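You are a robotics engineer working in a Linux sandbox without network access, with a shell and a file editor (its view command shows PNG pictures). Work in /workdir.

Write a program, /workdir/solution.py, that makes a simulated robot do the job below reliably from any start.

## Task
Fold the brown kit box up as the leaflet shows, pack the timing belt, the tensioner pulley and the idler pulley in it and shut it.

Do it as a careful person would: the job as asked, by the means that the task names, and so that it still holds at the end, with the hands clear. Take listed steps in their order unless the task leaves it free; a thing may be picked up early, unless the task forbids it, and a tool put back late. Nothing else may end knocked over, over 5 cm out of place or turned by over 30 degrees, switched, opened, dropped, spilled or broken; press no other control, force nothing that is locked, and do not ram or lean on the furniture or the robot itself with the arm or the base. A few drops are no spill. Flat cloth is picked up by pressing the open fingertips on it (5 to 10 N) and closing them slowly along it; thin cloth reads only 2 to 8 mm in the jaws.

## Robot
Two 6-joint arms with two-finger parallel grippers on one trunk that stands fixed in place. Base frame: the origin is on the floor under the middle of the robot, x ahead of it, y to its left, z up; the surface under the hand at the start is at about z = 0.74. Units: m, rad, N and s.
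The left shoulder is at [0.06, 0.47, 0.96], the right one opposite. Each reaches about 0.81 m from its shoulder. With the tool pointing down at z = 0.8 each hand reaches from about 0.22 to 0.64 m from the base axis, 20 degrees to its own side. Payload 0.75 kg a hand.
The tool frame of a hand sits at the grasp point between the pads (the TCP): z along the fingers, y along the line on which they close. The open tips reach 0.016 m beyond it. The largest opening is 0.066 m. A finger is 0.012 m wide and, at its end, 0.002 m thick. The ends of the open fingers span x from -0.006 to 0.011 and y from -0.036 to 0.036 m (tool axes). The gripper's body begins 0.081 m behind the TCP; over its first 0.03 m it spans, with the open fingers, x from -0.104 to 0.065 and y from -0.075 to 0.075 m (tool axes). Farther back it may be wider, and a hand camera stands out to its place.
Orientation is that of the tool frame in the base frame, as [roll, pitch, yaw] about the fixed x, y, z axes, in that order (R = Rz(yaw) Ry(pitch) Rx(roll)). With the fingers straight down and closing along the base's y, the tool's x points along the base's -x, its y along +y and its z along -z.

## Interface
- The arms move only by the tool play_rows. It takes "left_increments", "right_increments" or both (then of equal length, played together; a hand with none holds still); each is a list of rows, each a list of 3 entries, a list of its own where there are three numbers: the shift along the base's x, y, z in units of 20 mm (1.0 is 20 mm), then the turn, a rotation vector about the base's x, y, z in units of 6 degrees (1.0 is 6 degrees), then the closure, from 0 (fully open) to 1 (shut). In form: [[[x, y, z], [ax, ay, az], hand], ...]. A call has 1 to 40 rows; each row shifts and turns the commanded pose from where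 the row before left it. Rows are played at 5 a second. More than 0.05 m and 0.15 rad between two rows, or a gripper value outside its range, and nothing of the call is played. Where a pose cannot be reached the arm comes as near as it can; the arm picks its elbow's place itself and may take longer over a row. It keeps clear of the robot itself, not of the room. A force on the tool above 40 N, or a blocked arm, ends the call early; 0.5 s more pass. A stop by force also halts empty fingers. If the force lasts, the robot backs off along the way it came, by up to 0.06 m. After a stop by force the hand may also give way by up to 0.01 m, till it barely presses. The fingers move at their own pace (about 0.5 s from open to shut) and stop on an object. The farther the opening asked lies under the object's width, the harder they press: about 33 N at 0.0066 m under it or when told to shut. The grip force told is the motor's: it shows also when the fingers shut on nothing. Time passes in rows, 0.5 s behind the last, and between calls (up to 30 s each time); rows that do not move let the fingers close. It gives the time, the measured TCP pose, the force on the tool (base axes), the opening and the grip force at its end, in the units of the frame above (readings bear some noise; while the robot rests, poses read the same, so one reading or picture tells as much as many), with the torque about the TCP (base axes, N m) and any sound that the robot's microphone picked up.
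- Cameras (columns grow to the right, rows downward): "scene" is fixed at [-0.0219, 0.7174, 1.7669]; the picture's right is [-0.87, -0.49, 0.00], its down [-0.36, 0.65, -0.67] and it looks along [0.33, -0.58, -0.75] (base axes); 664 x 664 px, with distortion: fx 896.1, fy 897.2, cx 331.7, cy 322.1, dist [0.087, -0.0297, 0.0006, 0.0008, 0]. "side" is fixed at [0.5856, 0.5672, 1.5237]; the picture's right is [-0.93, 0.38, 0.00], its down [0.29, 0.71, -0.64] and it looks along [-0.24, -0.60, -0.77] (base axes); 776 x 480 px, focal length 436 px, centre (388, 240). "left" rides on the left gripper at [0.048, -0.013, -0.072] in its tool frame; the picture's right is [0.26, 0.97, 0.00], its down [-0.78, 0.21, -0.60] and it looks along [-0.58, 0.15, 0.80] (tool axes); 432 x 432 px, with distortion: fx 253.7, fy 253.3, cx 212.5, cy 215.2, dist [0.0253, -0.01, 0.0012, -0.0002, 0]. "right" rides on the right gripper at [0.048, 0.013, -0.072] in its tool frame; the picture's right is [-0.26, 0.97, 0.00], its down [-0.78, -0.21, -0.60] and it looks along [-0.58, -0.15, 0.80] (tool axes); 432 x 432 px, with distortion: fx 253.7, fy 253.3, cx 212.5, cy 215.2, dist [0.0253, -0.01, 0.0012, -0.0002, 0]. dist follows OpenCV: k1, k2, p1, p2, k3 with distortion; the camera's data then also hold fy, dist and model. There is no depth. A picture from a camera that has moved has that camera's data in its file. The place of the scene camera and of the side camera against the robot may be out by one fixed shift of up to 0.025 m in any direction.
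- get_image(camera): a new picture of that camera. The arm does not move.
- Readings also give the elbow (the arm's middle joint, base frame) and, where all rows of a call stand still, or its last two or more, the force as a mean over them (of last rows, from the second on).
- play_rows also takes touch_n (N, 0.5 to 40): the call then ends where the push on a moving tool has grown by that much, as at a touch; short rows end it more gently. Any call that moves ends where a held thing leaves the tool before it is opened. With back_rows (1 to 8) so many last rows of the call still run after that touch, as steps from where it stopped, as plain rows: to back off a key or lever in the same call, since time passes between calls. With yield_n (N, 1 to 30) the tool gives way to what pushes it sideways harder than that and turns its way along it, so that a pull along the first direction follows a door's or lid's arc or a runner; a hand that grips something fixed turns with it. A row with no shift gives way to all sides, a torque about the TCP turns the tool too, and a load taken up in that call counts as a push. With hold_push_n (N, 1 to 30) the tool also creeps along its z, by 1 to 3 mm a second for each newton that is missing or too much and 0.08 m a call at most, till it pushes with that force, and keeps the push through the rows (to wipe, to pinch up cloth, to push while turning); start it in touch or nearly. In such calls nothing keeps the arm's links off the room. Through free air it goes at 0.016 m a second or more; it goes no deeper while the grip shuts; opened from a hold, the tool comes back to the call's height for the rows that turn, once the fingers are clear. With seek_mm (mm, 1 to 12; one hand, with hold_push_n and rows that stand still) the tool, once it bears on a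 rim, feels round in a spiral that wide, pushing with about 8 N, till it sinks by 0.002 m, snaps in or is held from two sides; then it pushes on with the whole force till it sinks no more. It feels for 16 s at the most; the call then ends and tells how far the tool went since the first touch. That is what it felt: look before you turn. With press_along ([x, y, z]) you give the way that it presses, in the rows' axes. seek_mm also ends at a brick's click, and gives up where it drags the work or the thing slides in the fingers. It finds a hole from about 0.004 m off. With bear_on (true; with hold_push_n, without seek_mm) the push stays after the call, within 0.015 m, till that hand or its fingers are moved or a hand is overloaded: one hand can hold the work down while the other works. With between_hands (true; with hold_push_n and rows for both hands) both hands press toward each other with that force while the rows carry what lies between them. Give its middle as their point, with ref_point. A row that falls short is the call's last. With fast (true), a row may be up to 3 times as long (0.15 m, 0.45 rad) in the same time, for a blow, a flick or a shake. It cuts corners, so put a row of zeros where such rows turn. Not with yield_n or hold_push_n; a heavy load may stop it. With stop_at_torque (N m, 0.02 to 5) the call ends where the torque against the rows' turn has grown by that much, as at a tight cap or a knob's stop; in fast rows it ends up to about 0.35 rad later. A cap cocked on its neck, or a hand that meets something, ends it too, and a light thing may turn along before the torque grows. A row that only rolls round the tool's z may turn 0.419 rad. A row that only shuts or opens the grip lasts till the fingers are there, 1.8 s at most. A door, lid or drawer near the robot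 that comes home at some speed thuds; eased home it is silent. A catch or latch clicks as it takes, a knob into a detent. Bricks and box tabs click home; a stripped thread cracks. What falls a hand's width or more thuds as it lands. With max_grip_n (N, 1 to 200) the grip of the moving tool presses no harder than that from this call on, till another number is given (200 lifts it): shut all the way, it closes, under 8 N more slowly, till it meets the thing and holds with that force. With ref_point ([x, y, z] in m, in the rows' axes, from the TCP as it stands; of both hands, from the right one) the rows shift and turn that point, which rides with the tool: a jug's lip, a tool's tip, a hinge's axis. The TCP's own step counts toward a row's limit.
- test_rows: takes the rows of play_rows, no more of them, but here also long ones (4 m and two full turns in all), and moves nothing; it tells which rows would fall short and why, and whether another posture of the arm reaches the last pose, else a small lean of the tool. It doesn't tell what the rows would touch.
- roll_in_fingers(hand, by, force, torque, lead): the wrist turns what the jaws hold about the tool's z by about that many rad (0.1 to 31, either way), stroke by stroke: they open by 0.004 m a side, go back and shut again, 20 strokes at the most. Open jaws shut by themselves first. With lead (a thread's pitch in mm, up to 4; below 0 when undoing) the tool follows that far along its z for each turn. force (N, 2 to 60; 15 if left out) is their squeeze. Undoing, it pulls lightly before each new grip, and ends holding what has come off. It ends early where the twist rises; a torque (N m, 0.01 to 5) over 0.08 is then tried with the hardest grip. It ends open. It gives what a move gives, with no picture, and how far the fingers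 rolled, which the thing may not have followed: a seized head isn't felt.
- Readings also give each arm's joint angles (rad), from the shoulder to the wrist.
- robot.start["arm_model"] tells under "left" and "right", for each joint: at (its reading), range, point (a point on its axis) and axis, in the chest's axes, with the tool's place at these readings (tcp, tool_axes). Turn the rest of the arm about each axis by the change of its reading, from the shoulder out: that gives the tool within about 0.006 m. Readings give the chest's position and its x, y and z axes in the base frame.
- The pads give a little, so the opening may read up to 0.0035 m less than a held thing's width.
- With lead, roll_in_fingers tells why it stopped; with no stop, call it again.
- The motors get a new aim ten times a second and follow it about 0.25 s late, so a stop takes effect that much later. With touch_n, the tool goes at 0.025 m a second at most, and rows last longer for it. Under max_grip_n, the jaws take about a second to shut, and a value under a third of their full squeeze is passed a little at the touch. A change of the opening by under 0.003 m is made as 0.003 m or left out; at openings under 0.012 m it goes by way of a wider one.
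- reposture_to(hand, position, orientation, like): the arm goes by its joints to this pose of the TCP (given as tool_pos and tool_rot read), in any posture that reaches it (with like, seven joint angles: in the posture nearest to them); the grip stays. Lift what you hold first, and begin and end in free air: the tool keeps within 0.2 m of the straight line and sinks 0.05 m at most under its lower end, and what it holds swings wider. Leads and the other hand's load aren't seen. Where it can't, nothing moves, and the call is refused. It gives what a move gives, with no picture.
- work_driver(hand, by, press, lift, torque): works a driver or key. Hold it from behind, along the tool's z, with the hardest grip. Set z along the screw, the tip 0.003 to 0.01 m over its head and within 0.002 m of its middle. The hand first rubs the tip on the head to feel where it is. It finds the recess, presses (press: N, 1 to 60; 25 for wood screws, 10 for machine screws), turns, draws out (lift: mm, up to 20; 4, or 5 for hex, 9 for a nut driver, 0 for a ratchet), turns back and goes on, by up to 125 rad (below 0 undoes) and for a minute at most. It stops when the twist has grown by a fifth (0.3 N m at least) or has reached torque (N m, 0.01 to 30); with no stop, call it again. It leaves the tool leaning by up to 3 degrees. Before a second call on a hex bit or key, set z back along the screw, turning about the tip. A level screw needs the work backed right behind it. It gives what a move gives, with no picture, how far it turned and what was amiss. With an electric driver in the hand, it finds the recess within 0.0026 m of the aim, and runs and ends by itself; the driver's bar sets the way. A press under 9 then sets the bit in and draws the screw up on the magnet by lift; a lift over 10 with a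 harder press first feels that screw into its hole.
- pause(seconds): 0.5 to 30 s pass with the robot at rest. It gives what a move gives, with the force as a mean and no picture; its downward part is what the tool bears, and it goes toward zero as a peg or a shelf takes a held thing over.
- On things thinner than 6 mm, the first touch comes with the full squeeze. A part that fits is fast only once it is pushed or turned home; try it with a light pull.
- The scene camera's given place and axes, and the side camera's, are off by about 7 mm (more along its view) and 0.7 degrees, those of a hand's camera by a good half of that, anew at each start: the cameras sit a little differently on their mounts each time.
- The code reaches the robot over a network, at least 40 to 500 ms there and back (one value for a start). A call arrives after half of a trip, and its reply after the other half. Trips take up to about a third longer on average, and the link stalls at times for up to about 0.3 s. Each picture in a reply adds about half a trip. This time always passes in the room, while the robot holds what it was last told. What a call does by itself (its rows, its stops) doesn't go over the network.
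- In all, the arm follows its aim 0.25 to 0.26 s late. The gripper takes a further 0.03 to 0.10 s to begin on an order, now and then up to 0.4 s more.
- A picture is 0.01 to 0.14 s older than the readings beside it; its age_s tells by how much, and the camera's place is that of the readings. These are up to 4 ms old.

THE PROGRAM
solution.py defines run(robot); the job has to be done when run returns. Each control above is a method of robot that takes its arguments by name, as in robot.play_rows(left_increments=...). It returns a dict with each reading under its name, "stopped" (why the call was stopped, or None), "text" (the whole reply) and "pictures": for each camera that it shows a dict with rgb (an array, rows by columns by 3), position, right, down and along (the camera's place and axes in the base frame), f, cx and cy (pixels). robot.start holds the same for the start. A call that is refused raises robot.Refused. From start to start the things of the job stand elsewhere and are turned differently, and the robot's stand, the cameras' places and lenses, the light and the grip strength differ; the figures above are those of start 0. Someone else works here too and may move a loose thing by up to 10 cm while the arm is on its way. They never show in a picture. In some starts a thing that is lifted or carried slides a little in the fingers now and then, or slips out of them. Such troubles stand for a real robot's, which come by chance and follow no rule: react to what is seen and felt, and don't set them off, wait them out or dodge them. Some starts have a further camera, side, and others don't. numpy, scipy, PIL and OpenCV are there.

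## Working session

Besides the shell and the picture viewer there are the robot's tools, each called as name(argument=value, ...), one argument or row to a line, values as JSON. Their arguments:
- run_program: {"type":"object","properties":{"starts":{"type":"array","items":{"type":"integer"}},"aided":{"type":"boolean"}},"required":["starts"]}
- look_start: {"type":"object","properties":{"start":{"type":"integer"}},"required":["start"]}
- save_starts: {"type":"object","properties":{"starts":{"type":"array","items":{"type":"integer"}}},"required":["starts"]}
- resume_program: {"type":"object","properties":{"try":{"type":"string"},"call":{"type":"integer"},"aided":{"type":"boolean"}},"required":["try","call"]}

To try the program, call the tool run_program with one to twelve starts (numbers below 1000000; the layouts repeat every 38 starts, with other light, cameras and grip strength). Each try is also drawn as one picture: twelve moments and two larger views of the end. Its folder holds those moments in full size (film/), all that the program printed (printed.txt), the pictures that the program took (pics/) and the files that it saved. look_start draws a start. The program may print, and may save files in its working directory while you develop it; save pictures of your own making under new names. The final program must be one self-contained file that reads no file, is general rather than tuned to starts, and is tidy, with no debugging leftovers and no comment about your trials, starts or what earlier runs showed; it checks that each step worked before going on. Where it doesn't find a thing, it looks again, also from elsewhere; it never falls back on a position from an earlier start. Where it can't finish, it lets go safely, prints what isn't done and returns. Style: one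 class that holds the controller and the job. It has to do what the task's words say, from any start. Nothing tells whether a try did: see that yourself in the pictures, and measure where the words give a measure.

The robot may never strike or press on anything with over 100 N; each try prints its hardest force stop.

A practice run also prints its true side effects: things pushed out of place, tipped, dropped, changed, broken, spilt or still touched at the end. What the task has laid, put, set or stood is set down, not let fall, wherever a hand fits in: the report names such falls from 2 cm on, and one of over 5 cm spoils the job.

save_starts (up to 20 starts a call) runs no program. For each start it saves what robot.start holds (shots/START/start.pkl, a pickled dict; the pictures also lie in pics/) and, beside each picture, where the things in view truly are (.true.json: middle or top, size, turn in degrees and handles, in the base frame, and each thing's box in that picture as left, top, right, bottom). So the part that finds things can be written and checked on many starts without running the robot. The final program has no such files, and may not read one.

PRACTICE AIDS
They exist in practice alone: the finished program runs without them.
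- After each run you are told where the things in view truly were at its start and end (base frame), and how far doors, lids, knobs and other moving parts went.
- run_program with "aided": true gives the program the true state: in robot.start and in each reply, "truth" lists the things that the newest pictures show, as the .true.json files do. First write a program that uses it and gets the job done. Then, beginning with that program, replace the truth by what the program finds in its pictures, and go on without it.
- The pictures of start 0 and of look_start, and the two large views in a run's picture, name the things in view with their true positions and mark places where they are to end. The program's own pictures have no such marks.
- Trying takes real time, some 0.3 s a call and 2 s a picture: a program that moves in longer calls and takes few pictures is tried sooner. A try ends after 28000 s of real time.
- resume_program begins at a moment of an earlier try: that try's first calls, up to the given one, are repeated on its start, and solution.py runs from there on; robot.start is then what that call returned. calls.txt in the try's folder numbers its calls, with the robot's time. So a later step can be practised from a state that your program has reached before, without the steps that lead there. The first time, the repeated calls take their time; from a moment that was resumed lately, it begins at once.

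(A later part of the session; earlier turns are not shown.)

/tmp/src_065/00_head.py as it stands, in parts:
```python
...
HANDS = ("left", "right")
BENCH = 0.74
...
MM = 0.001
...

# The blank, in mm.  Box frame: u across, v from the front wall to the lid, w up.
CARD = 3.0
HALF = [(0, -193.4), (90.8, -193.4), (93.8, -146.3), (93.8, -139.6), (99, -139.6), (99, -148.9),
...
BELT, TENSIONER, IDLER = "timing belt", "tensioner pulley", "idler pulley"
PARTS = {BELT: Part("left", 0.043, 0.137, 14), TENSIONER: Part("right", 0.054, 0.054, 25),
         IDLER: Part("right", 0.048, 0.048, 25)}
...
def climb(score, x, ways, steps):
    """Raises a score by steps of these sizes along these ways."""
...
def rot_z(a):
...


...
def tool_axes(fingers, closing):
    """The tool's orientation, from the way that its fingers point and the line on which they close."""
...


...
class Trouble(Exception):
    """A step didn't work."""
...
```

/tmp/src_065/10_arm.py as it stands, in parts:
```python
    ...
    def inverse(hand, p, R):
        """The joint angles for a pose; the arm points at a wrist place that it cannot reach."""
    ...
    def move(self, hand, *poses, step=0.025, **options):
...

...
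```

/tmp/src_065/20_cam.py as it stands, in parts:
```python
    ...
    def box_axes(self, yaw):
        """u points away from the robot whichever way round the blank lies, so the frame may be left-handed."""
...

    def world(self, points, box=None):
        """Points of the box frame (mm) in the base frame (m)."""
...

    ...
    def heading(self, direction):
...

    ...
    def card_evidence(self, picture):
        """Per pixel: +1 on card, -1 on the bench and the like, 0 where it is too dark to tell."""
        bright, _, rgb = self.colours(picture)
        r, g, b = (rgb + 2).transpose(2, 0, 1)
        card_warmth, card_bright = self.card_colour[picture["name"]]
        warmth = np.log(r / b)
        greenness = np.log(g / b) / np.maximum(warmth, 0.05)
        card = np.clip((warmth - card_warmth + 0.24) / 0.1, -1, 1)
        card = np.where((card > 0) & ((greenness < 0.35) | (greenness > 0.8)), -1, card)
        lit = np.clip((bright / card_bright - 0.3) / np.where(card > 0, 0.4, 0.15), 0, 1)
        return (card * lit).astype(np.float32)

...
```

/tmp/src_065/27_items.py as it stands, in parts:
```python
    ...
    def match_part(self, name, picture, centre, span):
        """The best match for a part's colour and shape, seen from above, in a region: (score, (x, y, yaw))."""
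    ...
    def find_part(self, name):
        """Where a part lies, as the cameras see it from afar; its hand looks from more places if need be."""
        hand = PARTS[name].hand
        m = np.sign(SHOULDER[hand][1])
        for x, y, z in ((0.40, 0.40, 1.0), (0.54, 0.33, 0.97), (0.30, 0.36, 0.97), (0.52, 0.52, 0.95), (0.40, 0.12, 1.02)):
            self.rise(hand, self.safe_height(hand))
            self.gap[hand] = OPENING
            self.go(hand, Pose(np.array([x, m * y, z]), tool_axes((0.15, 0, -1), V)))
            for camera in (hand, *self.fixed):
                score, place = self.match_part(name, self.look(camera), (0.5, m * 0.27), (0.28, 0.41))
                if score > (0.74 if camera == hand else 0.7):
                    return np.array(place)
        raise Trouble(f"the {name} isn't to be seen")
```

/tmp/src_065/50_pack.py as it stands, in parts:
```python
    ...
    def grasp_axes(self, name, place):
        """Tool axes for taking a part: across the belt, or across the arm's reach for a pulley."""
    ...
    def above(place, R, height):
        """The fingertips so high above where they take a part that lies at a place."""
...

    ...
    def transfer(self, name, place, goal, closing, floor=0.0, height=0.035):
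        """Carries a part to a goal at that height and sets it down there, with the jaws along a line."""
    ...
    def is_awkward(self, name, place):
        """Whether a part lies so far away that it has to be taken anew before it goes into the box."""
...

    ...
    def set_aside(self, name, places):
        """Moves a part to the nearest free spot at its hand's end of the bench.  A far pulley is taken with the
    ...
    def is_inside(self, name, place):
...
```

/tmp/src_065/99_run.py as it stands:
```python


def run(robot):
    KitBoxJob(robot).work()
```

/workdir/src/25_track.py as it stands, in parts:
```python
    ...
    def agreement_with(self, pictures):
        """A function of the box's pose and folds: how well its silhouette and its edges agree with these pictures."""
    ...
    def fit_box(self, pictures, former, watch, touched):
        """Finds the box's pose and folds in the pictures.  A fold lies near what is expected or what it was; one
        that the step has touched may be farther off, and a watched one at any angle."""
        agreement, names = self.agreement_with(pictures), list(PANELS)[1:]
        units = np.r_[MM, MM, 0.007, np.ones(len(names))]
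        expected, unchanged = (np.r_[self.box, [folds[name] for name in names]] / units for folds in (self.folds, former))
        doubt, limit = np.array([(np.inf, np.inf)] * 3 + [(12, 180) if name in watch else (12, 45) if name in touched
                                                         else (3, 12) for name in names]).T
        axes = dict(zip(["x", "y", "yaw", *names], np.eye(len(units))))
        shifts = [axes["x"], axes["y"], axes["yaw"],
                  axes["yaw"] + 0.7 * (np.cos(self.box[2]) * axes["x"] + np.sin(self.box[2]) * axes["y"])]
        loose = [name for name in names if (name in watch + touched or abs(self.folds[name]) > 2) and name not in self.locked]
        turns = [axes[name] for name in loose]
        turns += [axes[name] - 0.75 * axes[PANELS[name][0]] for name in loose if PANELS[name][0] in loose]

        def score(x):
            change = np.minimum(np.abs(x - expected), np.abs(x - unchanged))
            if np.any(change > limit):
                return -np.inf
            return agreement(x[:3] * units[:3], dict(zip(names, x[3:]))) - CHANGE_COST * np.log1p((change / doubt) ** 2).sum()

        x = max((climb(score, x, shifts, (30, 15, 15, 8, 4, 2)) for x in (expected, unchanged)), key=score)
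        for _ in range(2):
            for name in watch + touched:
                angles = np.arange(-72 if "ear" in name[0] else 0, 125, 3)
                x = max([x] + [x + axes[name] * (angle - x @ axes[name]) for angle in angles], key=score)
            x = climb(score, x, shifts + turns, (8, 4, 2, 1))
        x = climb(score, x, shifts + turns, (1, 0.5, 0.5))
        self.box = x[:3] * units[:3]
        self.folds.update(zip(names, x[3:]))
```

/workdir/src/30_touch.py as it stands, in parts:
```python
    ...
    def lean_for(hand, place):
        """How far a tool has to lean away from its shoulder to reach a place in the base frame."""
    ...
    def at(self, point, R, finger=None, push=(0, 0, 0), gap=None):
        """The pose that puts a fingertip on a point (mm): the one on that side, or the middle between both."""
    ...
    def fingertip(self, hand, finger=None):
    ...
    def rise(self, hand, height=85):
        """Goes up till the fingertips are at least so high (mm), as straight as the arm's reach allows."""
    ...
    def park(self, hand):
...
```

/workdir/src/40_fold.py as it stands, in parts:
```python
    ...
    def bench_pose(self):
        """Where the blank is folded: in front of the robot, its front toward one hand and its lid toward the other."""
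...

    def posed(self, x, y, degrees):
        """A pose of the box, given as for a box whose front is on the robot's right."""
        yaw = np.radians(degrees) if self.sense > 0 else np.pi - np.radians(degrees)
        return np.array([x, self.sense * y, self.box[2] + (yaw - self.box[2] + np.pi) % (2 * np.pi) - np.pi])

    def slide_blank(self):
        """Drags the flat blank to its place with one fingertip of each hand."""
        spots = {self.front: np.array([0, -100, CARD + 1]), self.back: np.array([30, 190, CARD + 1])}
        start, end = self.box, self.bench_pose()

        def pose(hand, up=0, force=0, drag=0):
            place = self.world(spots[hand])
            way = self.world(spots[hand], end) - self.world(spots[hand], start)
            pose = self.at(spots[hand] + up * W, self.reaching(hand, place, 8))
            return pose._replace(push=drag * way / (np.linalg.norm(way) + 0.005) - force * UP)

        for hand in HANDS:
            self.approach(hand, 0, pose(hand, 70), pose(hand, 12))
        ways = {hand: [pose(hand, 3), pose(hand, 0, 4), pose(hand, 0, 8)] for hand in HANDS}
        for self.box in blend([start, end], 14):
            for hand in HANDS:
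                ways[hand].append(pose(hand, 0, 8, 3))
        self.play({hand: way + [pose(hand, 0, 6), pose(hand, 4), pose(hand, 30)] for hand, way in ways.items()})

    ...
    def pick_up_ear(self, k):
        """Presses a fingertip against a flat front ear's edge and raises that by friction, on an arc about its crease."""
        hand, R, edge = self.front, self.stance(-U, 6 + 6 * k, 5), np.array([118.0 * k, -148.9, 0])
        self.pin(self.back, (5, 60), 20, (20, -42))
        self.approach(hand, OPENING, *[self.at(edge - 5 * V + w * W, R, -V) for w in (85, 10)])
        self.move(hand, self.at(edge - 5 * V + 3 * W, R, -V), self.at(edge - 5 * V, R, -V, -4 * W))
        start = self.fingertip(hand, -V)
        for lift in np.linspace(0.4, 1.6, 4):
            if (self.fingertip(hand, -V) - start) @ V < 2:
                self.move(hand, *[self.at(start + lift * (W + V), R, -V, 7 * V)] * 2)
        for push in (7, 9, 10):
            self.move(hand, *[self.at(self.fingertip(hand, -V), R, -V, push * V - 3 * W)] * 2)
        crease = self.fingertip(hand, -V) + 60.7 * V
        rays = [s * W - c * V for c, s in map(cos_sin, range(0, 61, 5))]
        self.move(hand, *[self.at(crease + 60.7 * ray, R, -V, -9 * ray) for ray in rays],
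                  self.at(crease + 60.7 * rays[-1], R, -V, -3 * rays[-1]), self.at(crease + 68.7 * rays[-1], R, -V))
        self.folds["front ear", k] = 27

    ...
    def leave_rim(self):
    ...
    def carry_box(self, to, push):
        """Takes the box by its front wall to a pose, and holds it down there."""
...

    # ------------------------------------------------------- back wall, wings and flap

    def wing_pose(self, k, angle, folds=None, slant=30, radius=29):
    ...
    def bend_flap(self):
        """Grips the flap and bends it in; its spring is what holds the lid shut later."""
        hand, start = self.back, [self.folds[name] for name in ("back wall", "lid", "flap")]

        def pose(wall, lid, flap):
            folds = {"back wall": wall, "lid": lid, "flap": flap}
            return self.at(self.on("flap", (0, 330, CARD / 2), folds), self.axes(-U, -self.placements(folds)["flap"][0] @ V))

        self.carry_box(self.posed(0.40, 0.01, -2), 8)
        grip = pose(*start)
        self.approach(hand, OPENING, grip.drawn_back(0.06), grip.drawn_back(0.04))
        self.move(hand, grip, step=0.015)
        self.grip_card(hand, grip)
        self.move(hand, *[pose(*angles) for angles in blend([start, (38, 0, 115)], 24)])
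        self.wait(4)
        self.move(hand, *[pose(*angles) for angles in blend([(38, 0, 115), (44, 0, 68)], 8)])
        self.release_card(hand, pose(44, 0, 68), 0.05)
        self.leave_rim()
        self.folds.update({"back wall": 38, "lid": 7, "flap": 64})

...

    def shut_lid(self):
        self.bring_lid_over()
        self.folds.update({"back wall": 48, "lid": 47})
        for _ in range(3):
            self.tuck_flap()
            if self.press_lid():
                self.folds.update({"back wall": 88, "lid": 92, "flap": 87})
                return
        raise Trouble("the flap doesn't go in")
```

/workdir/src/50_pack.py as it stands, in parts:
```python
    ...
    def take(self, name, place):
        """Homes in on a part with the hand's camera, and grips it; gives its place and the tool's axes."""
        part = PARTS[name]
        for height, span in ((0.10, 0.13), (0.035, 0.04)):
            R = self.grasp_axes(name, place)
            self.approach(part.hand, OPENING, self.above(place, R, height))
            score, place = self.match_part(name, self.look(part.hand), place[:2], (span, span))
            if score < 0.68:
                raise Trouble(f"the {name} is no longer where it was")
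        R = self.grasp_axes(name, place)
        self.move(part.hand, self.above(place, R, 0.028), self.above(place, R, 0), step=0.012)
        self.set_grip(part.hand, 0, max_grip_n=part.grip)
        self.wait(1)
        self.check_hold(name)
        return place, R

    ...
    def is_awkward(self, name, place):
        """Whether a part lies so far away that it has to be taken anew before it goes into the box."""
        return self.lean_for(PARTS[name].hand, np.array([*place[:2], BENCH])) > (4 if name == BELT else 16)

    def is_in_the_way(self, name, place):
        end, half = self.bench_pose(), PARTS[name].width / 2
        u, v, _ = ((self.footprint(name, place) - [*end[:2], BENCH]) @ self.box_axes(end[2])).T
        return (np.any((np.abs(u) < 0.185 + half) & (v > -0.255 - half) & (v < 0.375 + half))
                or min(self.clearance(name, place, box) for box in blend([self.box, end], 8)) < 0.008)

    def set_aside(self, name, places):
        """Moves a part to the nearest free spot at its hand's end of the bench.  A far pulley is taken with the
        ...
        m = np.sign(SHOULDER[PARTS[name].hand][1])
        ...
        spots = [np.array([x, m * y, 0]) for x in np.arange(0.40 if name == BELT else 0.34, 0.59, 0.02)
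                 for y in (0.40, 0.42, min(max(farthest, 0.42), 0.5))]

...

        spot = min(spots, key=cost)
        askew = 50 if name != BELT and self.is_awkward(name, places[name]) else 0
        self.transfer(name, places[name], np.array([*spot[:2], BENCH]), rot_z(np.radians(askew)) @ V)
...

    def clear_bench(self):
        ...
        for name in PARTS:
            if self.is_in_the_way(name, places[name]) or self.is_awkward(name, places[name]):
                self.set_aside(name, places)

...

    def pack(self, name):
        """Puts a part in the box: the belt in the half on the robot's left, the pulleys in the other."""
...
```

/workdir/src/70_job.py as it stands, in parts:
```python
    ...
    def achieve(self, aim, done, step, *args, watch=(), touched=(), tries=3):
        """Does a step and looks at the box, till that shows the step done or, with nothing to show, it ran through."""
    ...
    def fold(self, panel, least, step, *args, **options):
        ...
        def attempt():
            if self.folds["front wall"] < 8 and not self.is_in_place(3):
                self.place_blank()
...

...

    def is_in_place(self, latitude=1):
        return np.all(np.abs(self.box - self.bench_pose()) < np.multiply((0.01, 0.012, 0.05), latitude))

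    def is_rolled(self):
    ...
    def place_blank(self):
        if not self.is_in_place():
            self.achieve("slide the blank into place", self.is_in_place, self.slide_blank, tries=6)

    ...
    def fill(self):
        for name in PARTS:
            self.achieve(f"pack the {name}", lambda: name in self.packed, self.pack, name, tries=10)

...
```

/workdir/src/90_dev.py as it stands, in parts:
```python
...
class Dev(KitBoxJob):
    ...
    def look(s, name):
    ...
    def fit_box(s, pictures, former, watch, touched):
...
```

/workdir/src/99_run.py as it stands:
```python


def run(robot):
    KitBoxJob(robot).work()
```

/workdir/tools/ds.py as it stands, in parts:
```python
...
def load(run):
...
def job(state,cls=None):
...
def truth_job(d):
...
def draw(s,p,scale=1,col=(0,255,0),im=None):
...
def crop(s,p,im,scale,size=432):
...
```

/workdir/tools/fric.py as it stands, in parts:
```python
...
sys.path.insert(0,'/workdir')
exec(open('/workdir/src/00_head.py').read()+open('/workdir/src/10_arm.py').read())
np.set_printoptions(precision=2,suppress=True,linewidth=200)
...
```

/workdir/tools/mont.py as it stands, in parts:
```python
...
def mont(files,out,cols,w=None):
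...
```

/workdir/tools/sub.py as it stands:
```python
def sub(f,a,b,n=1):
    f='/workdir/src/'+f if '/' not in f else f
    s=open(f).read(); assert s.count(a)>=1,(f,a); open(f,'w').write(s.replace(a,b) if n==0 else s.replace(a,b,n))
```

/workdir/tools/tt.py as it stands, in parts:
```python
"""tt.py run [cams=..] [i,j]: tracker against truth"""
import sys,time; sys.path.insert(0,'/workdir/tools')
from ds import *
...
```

```bash
cd /workdir && cat > /tmp/e.py <<'EOF'
import sys; sys.path.insert(0,'/workdir/tools')
from sub import sub
sub('25_track.py','''        axes = dict(zip(["x", "y", "yaw", *names], np.eye(len(units))))
''','''        lowest = np.r_[[-np.inf] * 3, [-75 if "ear" in name[0] else -3 for name in names]]
        axes = dict(zip(["x", "y", "yaw", *names], np.eye(len(units))))
''')
sub('25_track.py','if np.any(change > limit):','if np.any(change > limit) or np.any(x < lowest):')
sub('25_track.py','''                angles = np.arange(-72 if "ear" in name[0] else 0, 125, 3)
                x = max([x] + [x + axes[name] * (angle - x @ axes[name]) for angle in angles], key=score)
''','''                x = max([x] + [x + axes[name] * (angle - x @ axes[name]) for angle in range(-72, 125, 3)], key=score)
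''')
sub('40_fold.py','''        ways = {hand: [pose(hand, 3), pose(hand, 0, 4), pose(hand, 0, 8)] for hand in HANDS}''','''        ways = {hand: [pose(hand, 3), pose(hand, 0, 4), pose(hand, 0, 9), pose(hand, 0, 14)] for hand in HANDS}''')
sub('40_fold.py','pose(hand, 0, 8, 3))','pose(hand, 0, 14, 6))')
sub('40_fold.py','way + [pose(hand, 0, 6), pose(hand, 4)','way + [pose(hand, 0, 10), pose(hand, 0, 4), pose(hand, 4)')
sub('40_fold.py','''        start = self.fingertip(hand, -V)
        for lift in np.linspace(0.4, 1.6, 4):
            if (self.fingertip(hand, -V) - start) @ V < 2:
                self.move(hand, *[self.at(start + lift * (W + V), R, -V, 7 * V)] * 2)
        for push in (7, 9, 10):
            self.move(hand, *[self.at(self.fingertip(hand, -V), R, -V, push * V - 3 * W)] * 2)
        crease = self.fingertip(hand, -V) + 60.7 * V
''','''        start = tip()
        for ease in np.linspace(0, 1, 6):
            if (tip() - start) @ V < 2:
                self.move(hand, *[self.at(start + 1.5 * ease * (W + V), R, -V, 7 * V - 3 * (1 - ease) * W)] * 2)
        for push in (8, 9, 10):
            self.move(hand, *[self.at(tip(), R, -V, push * V - 3 * W)] * 2)
        crease = tip() + 60.7 * V
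''')
sub('40_fold.py','''np.array([118.0 * k, -148.9, 0])
''','''np.array([118.0 * k, -148.9, 0])

        def tip():
            u, v, w = self.fingertip(hand, -V)
            return np.array([np.clip(u, edge[0] - 3, edge[0] + 3), v, w])

''')
sub('40_fold.py','''    def posed(self, x, y, degrees):''','''    def packing_pose(self):
        return self.posed(0.40, 0.01, -2)

    def posed(self, x, y, degrees):''')
sub('40_fold.py','self.carry_box(self.posed(0.40, 0.01, -2), 8)','self.carry_box(self.packing_pose(), 8)')
sub('40_fold.py','''    # ------------------------------------------------------- back wall, wings and flap
''','''    def shift_box(self, to):
        self.carry_box(to, 0)
        self.leave_rim()

    # ------------------------------------------------------- back wall, wings and flap
''')
sub('40_fold.py','''    def shut_lid(self):
''','''    def shut_lid(self):
        if not self.is_at(self.packing_pose(), 3) and self.folds["back wall"] + self.folds["lid"] < 105:
            self.shift_box(self.packing_pose())
            self.rise(self.front)
''')
sub('70_job.py','''    def is_in_place(self, latitude=1):
        return np.all(np.abs(self.box - self.bench_pose()) < np.multiply((0.01, 0.012, 0.05), latitude))
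''','''    def is_at(self, pose, latitude=1):
        return np.all(np.abs(self.box - pose) < np.multiply((0.01, 0.012, 0.05), latitude))
''')
sub('70_job.py','not self.is_in_place(3)','not self.is_at(self.bench_pose(), 3)')
sub('70_job.py','''        if not self.is_in_place():
            self.achieve("slide the blank into place", self.is_in_place, self.slide_blank, tries=6)''','''        if not self.is_at(self.bench_pose()):
            self.achieve("slide the blank into place", lambda: self.is_at(self.bench_pose()), self.slide_blank, tries=8)''')
sub('70_job.py','self.pack, name, tries=10)','self.pack, name, touched=("back wall", "lid"), tries=12)')
sub('27_items.py','''        for x, y, z in ((0.40, 0.40, 1.0), (0.54, 0.33, 0.97), (0.30, 0.36, 0.97), (0.52, 0.52, 0.95), (0.40, 0.12, 1.02)):''','''        for x, y, z, roll in SEARCH:''')
sub('27_items.py','tool_axes((0.15, 0, -1), V)))','rot_z(-m * roll) @ tool_axes((0.15, 0, -1), V)))')
sub('00_head.py','''
# The blank, in mm.''','''# Its views in search of a part: place and roll.
SEARCH = ((0.40, 0.40, 1.0, 0), (0.42, 0.48, 0.94, 1.4), (0.54, 0.35, 0.99, 0), (0.30, 0.38, 0.99, 0), (0.52, 0.52, 0.95, 0),
          (0.40, 0.12, 1.02, 0))

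# The blank, in mm.''')
sub('50_pack.py','''            if score < 0.68:
                raise Trouble(f"the {name} is no longer where it was")
''','''            if score < 0.68 or self.folds["back wall"] > 10 and self.is_under_lid(name, place, self.box):
                raise Trouble(f"the {name} is no longer where it was")
''')
sub('50_pack.py','''    def is_in_the_way(self, name, place):''','''    def is_under_lid(self, name, place, box):
        """Whether the gripper's body would hit the raised lid of a box in that pose, in taking a part."""
        pose = self.above(place, self.grasp_axes(name, place), 0)
        body = pose.p + np.array([(x, y, -0.1) for x in (-0.104, 0.065) for y in (-0.08, 0.08)]) @ pose.R.T
        return PARTS[name].hand == self.back and ((body - self.world((0, 0, 0), box)) @ self.box_axes(box[2]) @ V).min() < 0.268

    def is_in_the_way(self, name, place):''')
sub('50_pack.py','''            if self.is_in_the_way(name, places[name]) or self.is_awkward(name, places[name]):
''','''            if self.is_in_the_way(name, places[name]) or self.is_awkward(name, places[name]):
''')
sub('50_pack.py','''        """Whether a part lies so far away that it has to be taken anew before it goes into the box."""
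        return self.lean_for(PARTS[name].hand, np.array([*place[:2], BENCH])) > (4 if name == BELT else 16)
''','''        """Whether a part lies so far away, or so near the lid, that it can't go straight into the box."""
        return (self.lean_for(PARTS[name].hand, np.array([*place[:2], BENCH])) > (4 if name == BELT else 16)
                or self.is_under_lid(name, place, self.packing_pose()))
''')
sub('50_pack.py','''askew = 50 if name != BELT and self.is_awkward(name, places[name]) else 0''','''askew = 50 if name != BELT and self.lean_for(PARTS[name].hand, places[name]) > 16 else 0''')
sub('50_pack.py','''self.lean_for(PARTS[name].hand, np.array([*place[:2], BENCH]))''','''self.lean_for(PARTS[name].hand, place)''')
sub('50_pack.py','''for y in (0.40, 0.42, min(max(farthest, 0.42), 0.5))]''','''for y in (0.41, 0.43, np.clip(farthest, 0.43, 0.5))]''')
s=open('/workdir/src/50_pack.py').read()
s=s[:s.index('    def pack(self, name):')]+'''    def put_in(self, name, place):
        """Puts a part in the box: the belt in the half on the robot's left, the pulleys in the other."""
        hand = PARTS[name].hand
        goal = self.world(({BELT: 0, TENSIONER: -38, IDLER: 40}[name], 38 if hand == self.back else -32, 0))
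        self.transfer(name, place, goal, self.heading(V if name == BELT else U), CARD * MM, 0.225 if hand == self.back else 0.075)
        score, place = self.match_part(name, self.look(hand), goal[:2], (0.05, 0.05))
        if score < 0.6 or not self.is_inside(name, place):
            raise Trouble(f"the {name} isn't in the box")
        self.packed.add(name)

    def pack(self, name):
        """Does what is next to get a part into the box, by where the two lie."""
        hand = PARTS[name].hand
        self.park("left" if hand == "right" else "right")
        place = self.find_part(name)
        if self.is_inside(name, place):
            self.packed.add(name)
        elif self.is_under_lid(name, place, self.box):
            self.shift_box(self.posed(0.40, np.clip(self.sense * place[1] - 0.42, -0.16, 0.01), -2))
        elif self.is_awkward(name, place):
            self.set_aside(name, {other: self.find_part(other) for other in PARTS if PARTS[other].hand == hand})
        elif not self.is_at(self.packing_pose(), 2):
            self.shift_box(self.packing_pose())
        else:
            self.put_in(name, place)
'''
open('/workdir/src/50_pack.py','w').write(s)
EOF
python3 /tmp/e.py && ./mk.py && cat > /tmp/t.py <<'EOF'
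import sys; sys.path.insert(0,'/workdir/tools')
from ds import *
for run in ('067_start295','067_start390'):
    D=load(run); s=job(D[-3]['state']); print(run,s.sense,s.back)
    for name in S.PARTS:
        if S.PARTS[name].hand!=s.back: continue
        for x in (0.3,0.4,0.5,0.58):
            print(name,x,[min(y for y in np.arange(0.25,0.5,0.005) if not s.is_under_lid(name,np.array([x,s.sense*y,yaw]),s.packing_pose())).round(3) for yaw in (np.radians([0,30,60,90,-30,-60]) if name==S.BELT else [0])])
    for h,m in (('left',1),('right',-1)):
        for x,y,z,roll in S.SEARCH: print(h,s.inverse(h,np.array([x,m*y,z]),S.rot_z(-m*roll)@S.tool_axes((0.15,0,-1),S.V)).round(2).tolist(),(S.rot_z(-m*roll)@S.tool_axes((0.15,0,-1),S.V)@[-.58,.15*m,.8]).round(2).tolist()) if run.endswith('390') else 0
EOF
python3 /tmp/t.py; python3 tools/tt.py 067_start127 067_start295 q=1 | cut -c1-150
```

```text
067_start295 -1 right
tensioner pulley 0.3 [np.float64(0.39)]
tensioner pulley 0.4 [np.float64(0.38)]
tensioner pulley 0.5 [np.float64(0.375)]
tensioner pulley 0.58 [np.float64(0.37)]
idler pulley 0.3 [np.float64(0.39)]
idler pulley 0.4 [np.float64(0.38)]
idler pulley 0.5 [np.float64(0.375)]
idler pulley 0.58 [np.float64(0.37)]
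067_start390 1 left
timing belt 0.3 [np.float64(0.365), np.float64(0.385), np.float64(0.375), np.float64(0.395), np.float64(0.405), np.float64(0.415)]
timing belt 0.4 [np.float64(0.365), np.float64(0.38), np.float64(0.375), np.float64(0.39), np.float64(0.4), np.float64(0.415)]
timing belt 0.5 [np.float64(0.36), np.float64(0.38), np.float64(0.37), np.float64(0.385), np.float64(0.4), np.float64(0.41)]
timing belt 0.58 [np.float64(0.355), np.float64(0.375), np.float64(0.365), np.float64(0.385), np.float64(0.395), np.float64(0.405)]
left [-0.22, -0.11, 1.91, 0.04, 1.2, -0.23] [0.69, 0.15, -0.71]
left [0.11, 0.07, 1.9, -0.16, 1.16, 1.57] [0.27, -0.66, -0.71]
left [-0.26, 0.38, 1.28, 0.04, 1.33, -0.27] [0.69, 0.15, -0.71]
left [-0.4, -0.4, 2.22, 0.06, 1.19, -0.42] [0.69, 0.15, -0.71]
left [0.12, 0.3, 1.55, -0.02, 1.15, 0.12] [0.69, 0.15, -0.71]
left [-0.85, 0.38, 1.18, 0.11, 1.48, -0.85] [0.69, 0.15, -0.71]
right [0.22, -0.11, 1.91, -0.04, 1.2, 0.23] [0.69, -0.15, -0.71]
right [-0.11, 0.07, 1.9, 0.16, 1.16, -1.57] [0.27, 0.66, -0.71]
right [0.26, 0.38, 1.28, -0.04, 1.33, 0.27] [0.69, -0.15, -0.71]
right [0.4, -0.4, 2.22, -0.06, 1.19, 0.42] [0.69, -0.15, -0.71]
right [-0.12, 0.3, 1.55, 0.02, 1.15, -0.12] [0.69, -0.15, -0.71]
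right [0.85, 0.38, 1.18, -0.11, 1.48, 0.85] [0.69, -0.15, -0.71]
067_start127 15 16 lock_front    1.2s [ 2.2 -0.9  0.6] fw92/90 wt63/80 iw84/99 | feN84/90
067_start127 25 26 shut_lid      1.2s [ 0.1 -0.3 -0.4] bw90/90 lid91/92 flap117/88 | beN84/90 wN81/90 beF88/92 wF84/93
067_start295 17 16 lock_front    1.2s [0.8 1.  0.2] fw89/90 wt55/80 iw95/98 | feN86/90 feF84/90
067_start295 18 17 raise_back[]  0.8s [0.7 1.8 1. ] bw46/41 lid0/7 | 
067_start295 26 25 pack          0.7s [ 1.1 90.5  0. ]  | bw30/11 lid-3/4 flap77/64 wN106/92 beF84/118 wF108/94
067_start295 27 26 shut_lid      1.2s [  4.5 197.1   0.8] bw78/11 lid120/4 flap18/64 | wN106/92 beF85/118 wF107/94
067_start295 28 26 shut_lid      1.2s [ 0.6  1.  -0.2] bw91/91 lid91/91 flap118/89 | beN87/92 beF84/118 wF103/93
pose mean [0.7 5.6 0.2] sd [ 0.8 28.7  0.4] angles median 1.5 max 115.6
```

```bash
cd /workdir && cat > /tmp/t.py <<'EOF'
import sys; sys.path.insert(0,'/workdir/tools')
from ds import *
D=load('067_start295')
for i in (25,26,27,28):
    d=D[i]; s=job(d['state']); ag=s.agreement_with(d['pictures']); t=truth_job(d)
    e=ag(s.box,s.folds)
    s.fit_box(d['pictures'],d['former'],d['watch'],d['touched'] or (('back wall','lid') if i<27 else ()))
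    tb=S.climb(lambda b:ag(b,t.folds),t.box,np.diag([1e-3,1e-3,7e-3]),(2,1))
    print(i,'expected',round(e),'found',round(ag(s.box,s.folds)),'truth',round(ag(tb,t.folds)),(s.box-t.box)*1e3,s.folds['back wall'],s.folds['lid'])
    if i==26: mont([crop(s,p,draw(t,p,2 if p['name'] not in S.HANDS else 1,(255,0,0),draw(s,p,2 if p['name'] not in S.HANDS else 1)),2) for p in d['pictures']],'/workdir/v/a.png',4,432)
EOF
python3 /tmp/t.py
```

```text
25 expected 76859 found 76916 truth 76392 [ 0.2 -1.5 -7. ] 39.5 5.0
26 expected 32683 found 48286 truth 70077 [  3.7 -92.   14. ] 20.5 -3.0
27 expected 30022 found 43000 truth 63326 [   8.7 -197.   -14. ] 78.5 119.75
28 expected 32876 found 39779 truth 39533 [ 0.7 -1.   3.5] 90.75 91.0
```

View /workdir/v/a.png

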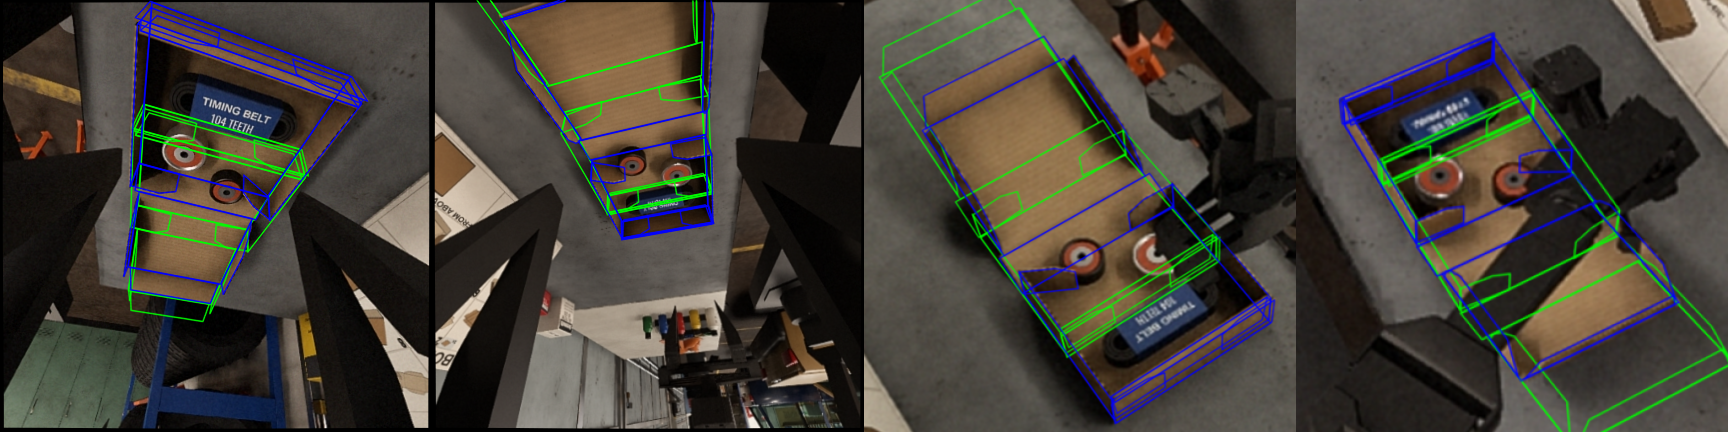

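```bash
cd /workdir && python3 - <<'EOF'
import sys; sys.path.insert(0,'/workdir/tools')
from sub import sub
sub('25_track.py','''        x = max((climb(score, x, shifts, (30, 15, 15, 8, 4, 2)) for x in (expected, unchanged)), key=score)
''','''        grid = range(-100, 101, 25)
        moved = max((expected + dx * axes["x"] + dy * axes["y"] for dx in grid for dy in grid), key=score)
        x = max((climb(score, x, shifts, (30, 15, 15, 8, 4, 2)) for x in (expected, unchanged, moved)), key=score)
''')
EOF
./mk.py; python3 /tmp/t.py; (python3 tools/tt.py 067_start127 067_start295 q=1 shift=1 > /tmp/a.txt & python3 tools/tt.py 067_start78 067_start87 q=1 shift=1 no=side > /tmp/b.txt; wait); cat /tmp/a.txt /tmp/b.txt | cut -c1-150
```

```text
25 expected 76859 found 76916 truth 76392 [ 0.2 -1.5 -7. ] 39.5 5.0
26 expected 32683 found 48305 truth 70077 [  4.7 -93.   28. ] 19.0 -1.25
27 expected 30022 found 43018 truth 63326 [   7.  -197.5  -17.5] 80.0 117.125
28 expected 32876 found 39779 truth 39533 [ 0.7 -1.   3.5] 90.75 91.0
067_start127 15 16 lock_front    1.5s [ 2.1 -0.7  0.6] fw91/90 wt64/80 iw83/99 | feN84/90
067_start127 18 19 turn_wing[1]  0.7s [ 0.5 15.9  0.3] wF86/80 | bw49/40 lid-3/4 beN96/87 wN86/80 beF98/92
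067_start127 19 20 pinch_wing[1] 0.1s [-48.8  86.3  13.6] wF92/93 | bw53/40 lid-12/6 beN83/87
067_start127 25 26 shut_lid      1.5s [-0.2 -0.1 -0.3] bw90/90 lid91/92 flap68/88 | beN84/90 wN81/90
067_start295 17 16 lock_front    1.4s [0.2 1.1 0. ] fw89/90 wt54/80 iw96/98 | feF84/90
067_start295 22 21 pinch_wing[-1] 1.1s [0.7 1.7 1.1] wN98/92 | bw46/41 lid0/6 beF86/90
067_start295 26 25 pack          0.9s [ 0.7 91.7 -0.1]  | bw30/11 lid-3/4 flap77/64 wN106/92 beF84/118 wF108/94
067_start295 27 26 shut_lid      1.4s [  4.  197.    1.2] bw78/11 lid118/4 flap14/64 | wN107/92 beF85/118 wF108/94
067_start295 28 26 shut_lid      1.3s [0.3 0.7 0. ] bw91/91 lid90/91 flap117/89 | beN87/92 beF84/118 wF88/93
pose mean [-0.3  7.3  0.5] sd [ 6.6 30.8  1.8] angles median 1.2 max 114.3
067_start78 19 16 lock_front    1.1s [ 2.1 -0.8 -0.4] fw90/90 wt53/80 iw96/99 | feN84/90 feF100/90
067_start78 30 26 shut_lid      1.2s [-0.5 -0.2 -0.6] bw89/90 lid92/92 flap69/88 | beN84/90 wN82/92 wF86/90
067_start87 19 16 lock_front    1.1s [ 0.8 -0.2 -0.2] fw91/90 wt65/81 iw83/98 | beN82/85 feF84/90
067_start87 29 26 shut_lid      1.2s [-0.3 -0.4  0.2] bw89/87 lid92/94 flap116/86 | wF80/88
pose mean [ 1.  -0.2  0.1] sd [0.6 1.  0.5] angles median 1.6 max 30.1
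```

```bash
cd /workdir && python3 - <<'EOF'
import sys; sys.path.insert(0,'/workdir/tools')
from sub import sub
s=open('/workdir/src/25_track.py').read()
a=s.index('        grid = range(-100'); b=s.index('        x = climb(score, x, shifts + turns, (1, 0.5, 0.5))')
s=s[:a]+'''        def refined(x):
            for _ in range(2):
                for name in watch + touched:
                    x = max([x] + [x + axes[name] * (angle - x @ axes[name]) for angle in range(-72, 125, 3)], key=score)
                x = climb(score, x, shifts + turns, (8, 4, 2, 1))
            return x

        x = refined(max((climb(score, x, shifts, (30, 15, 15, 8, 4, 2)) for x in (expected, unchanged)), key=score))
        if np.hypot(*(x - expected)[:2]) > 15:
            # A shift along the box can pass for a fold of its lid, and the other way round.
            along = np.r_[rot_z(x[2] * units[2])[:2, 1], np.zeros(len(x) - 2)]
            start = np.r_[x[:3], expected[3:]] - along * (along @ (x - expected))
            x = max([x] + [refined(start + shift * along) for shift in range(-105, 106, 30)], key=score)
'''+s[b:]
open('/workdir/src/25_track.py','w').write(s)
sub('20_cam.py','''0 where it is too dark to tell."""''','''0 on blue print and where it is too dark to tell."""''')
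sub('20_cam.py','''        return (card * lit).astype(np.float32)''','''        return (card * lit * (warmth > card_warmth - 1.15)).astype(np.float32)''')
EOF
./mk.py; python3 /tmp/t.py; (python3 tools/tt.py 067_start127 067_start295 q=1 shift=1 > /tmp/a.txt & python3 tools/tt.py 067_start390 067_start87 q=1 shift=1 no=side > /tmp/b.txt; wait); cat /tmp/a.txt /tmp/b.txt | cut -c1-150; cat > /tmp/t2.py <<'EOF'
import sys; sys.path.insert(0,'/workdir/tools')
from ds import *
T=[]
for run,i in (('067_start295',25),('067_start87',-1),('067_start166',-2)):
    d=load(run)[i]; s=job(d['state'])
    for p in d['pictures'][::2][:2]: T.append(cv2.resize(np.repeat((s.card_evidence(p)*127+127).astype(np.uint8)[...,None],3,2),(300,300)))
mont(T,'/workdir/v/a.png',6,300)
EOF
python3 /tmp/t2.py
```

```text
25 expected 79596 found 79653 truth 79129 [ 0.2 -1.5 -7. ] 39.5 5.0
26 expected 36543 found 73632 truth 73528 [ 0.7 -1.  -0. ] 13.5 1.375
27 expected 30197 found 69540 truth 68545 [ 0.9 -0.9 -7. ] 14.25 0.0
28 expected 32978 found 39881 truth 39635 [ 0.7 -1.   3.5] 90.75 91.0
067_start127 15 16 lock_front    8.0s [ 2.  -0.8  0.6] fw91/90 wt67/80 iw80/99 | feN84/90 feF100/90
067_start127 19 20 pinch_wing[1] 0.1s [-48.8  86.3  13.6] wF92/93 | bw53/40 lid-12/6 beN83/87
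067_start127 25 26 shut_lid      8.2s [-0.1 -0.2 -0.3] bw90/90 lid91/92 flap68/88 | beN84/90 wN81/90 wF84/93
067_start295 17 16 lock_front    7.4s [0.8 0.9 0.2] fw89/90 wt55/80 iw95/98 | feN86/90 feF96/90
067_start295 22 21 pinch_wing[-1] 4.0s [0.6 1.7 1.1] wN97/92 | bw46/41 lid0/6 beF86/90
067_start295 27 26 shut_lid      7.5s [ 0.3 90.4 -1.4] bw-3/11 lid57/4 flap126/64 | beN84/88 wN118/92 beF84/118 wF120/94
067_start295 28 26 shut_lid      7.7s [ 0.3  1.  -0.2] bw91/91 lid90/91 flap118/89 | beN87/92 beF84/118 wF88/93
pose mean [-0.3  3.6  0.4] sd [ 6.6 16.5  1.8] angles median 1.1 max 61.9
067_start390 18 16 lock_front    6.1s [ 0.9 -0.8 -0. ] fw90/90 wt54/81 iw94/98 | feN84/90 feF84/90
067_start390 19 17 raise_back[]  3.8s [1.6 1.4 0.4] bw44/40 lid2/7 | 
067_start390 25 23 pack          2.4s [0.8 7.  0.9]  | bw44/36 lid-2/6 flap74/64 beN83/87 wN98/94 wF98/90
067_start390 26 24 pack          2.4s [0.7 6.4 0.9]  | bw44/37 lid-2/6 flap74/64 beN92/87 wN98/94 wF96/90
067_start390 28 26 shut_lid      6.6s [ 0.8 -1.1  0.4] bw90/90 lid92/92 flap68/89 | wN98/94 beF82/89 wF96/90
067_start87 19 16 lock_front    6.2s [ 0.3 -0.2 -0.2] fw91/90 wt60/81 iw88/98 | feN86/90 beN82/85 feF84/90
067_start87 29 26 shut_lid      6.5s [ 0.  -0.5  0.2] bw89/87 lid92/94 flap116/86 | wF80/88
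pose mean [ 0.6 -0.   0.3] sd [0.5 1.5 0.4] angles median 1.2 max 30.6
```

View /workdir/v/a.png

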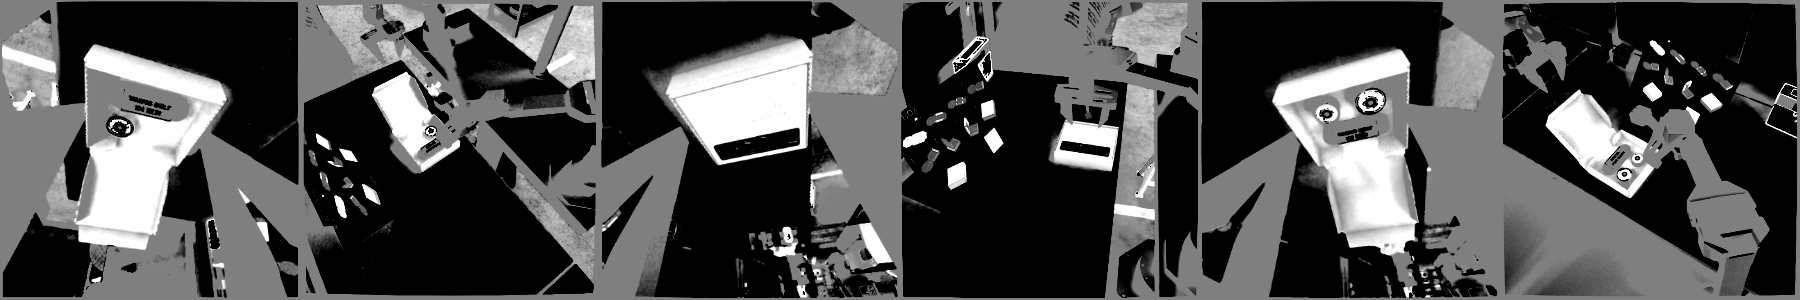

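```bash
cd /workdir && ls && wc -l src/*.py solution.py && cat mk.py && ls runs | tail -20
```

```text
exp
mk.py
mk.sh
old
pics
runs
shots
solution.py
src
start0
tools
v
   181 src/00_head.py
   165 src/10_arm.py
   217 src/20_cam.py
    78 src/25_track.py
    56 src/27_items.py
   124 src/30_touch.py
   442 src/40_fold.py
   146 src/50_pack.py
    95 src/70_job.py
   104 src/90_dev.py
     4 src/99_run.py
  1608 solution.py
  3220 total
#!/usr/bin/env python3
"""mk.py final | [from=RUN:TAG] [exp=FILE] [CHEAT=True] [STOP=n]"""
import sys,glob,pickle,zlib,base64
src=''.join(open(f).read() for f in sorted(glob.glob('/workdir/src/[0-8]*.py')))
if sys.argv[1:]==['final']:
    src+=open('/workdir/src/99_run.py').read()
else:
    src+=open('/workdir/src/90_dev.py').read()
    for a in sys.argv[1:]:
        k,v=a.split('=')
        if k=='exp': src+=open(v).read()
        elif k=='from':
            r,tag=v.split(':'); r=glob.glob(f'/workdir/runs/{r}*')[0]
            t,st=pickle.load(open(f'{r}/state_{tag}.pkl','rb'))
            src+='\nSTATE=%r\n'%base64.b64encode(zlib.compress(pickle.dumps(st)))
            L=[l.split() for l in open(f'{r}/calls.txt')]
            print('resume',r.split('/')[-1],[l[0] for l in L if l[3]=='pause' and abs(float(l[1])-t)<0.15])
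        else: src+=f'\n{k}={v}\n'
open('/workdir/solution.py','w').write(src); compile(src,'solution.py','exec')
065_start119
065_start161
065_start218
065_start232
066_start119
066_start218
066_start232
066_start44
066_start50
066_start66
067_start127
067_start166
067_start208
067_start250
067_start295
067_start337
067_start377
067_start390
067_start78
067_start87
```

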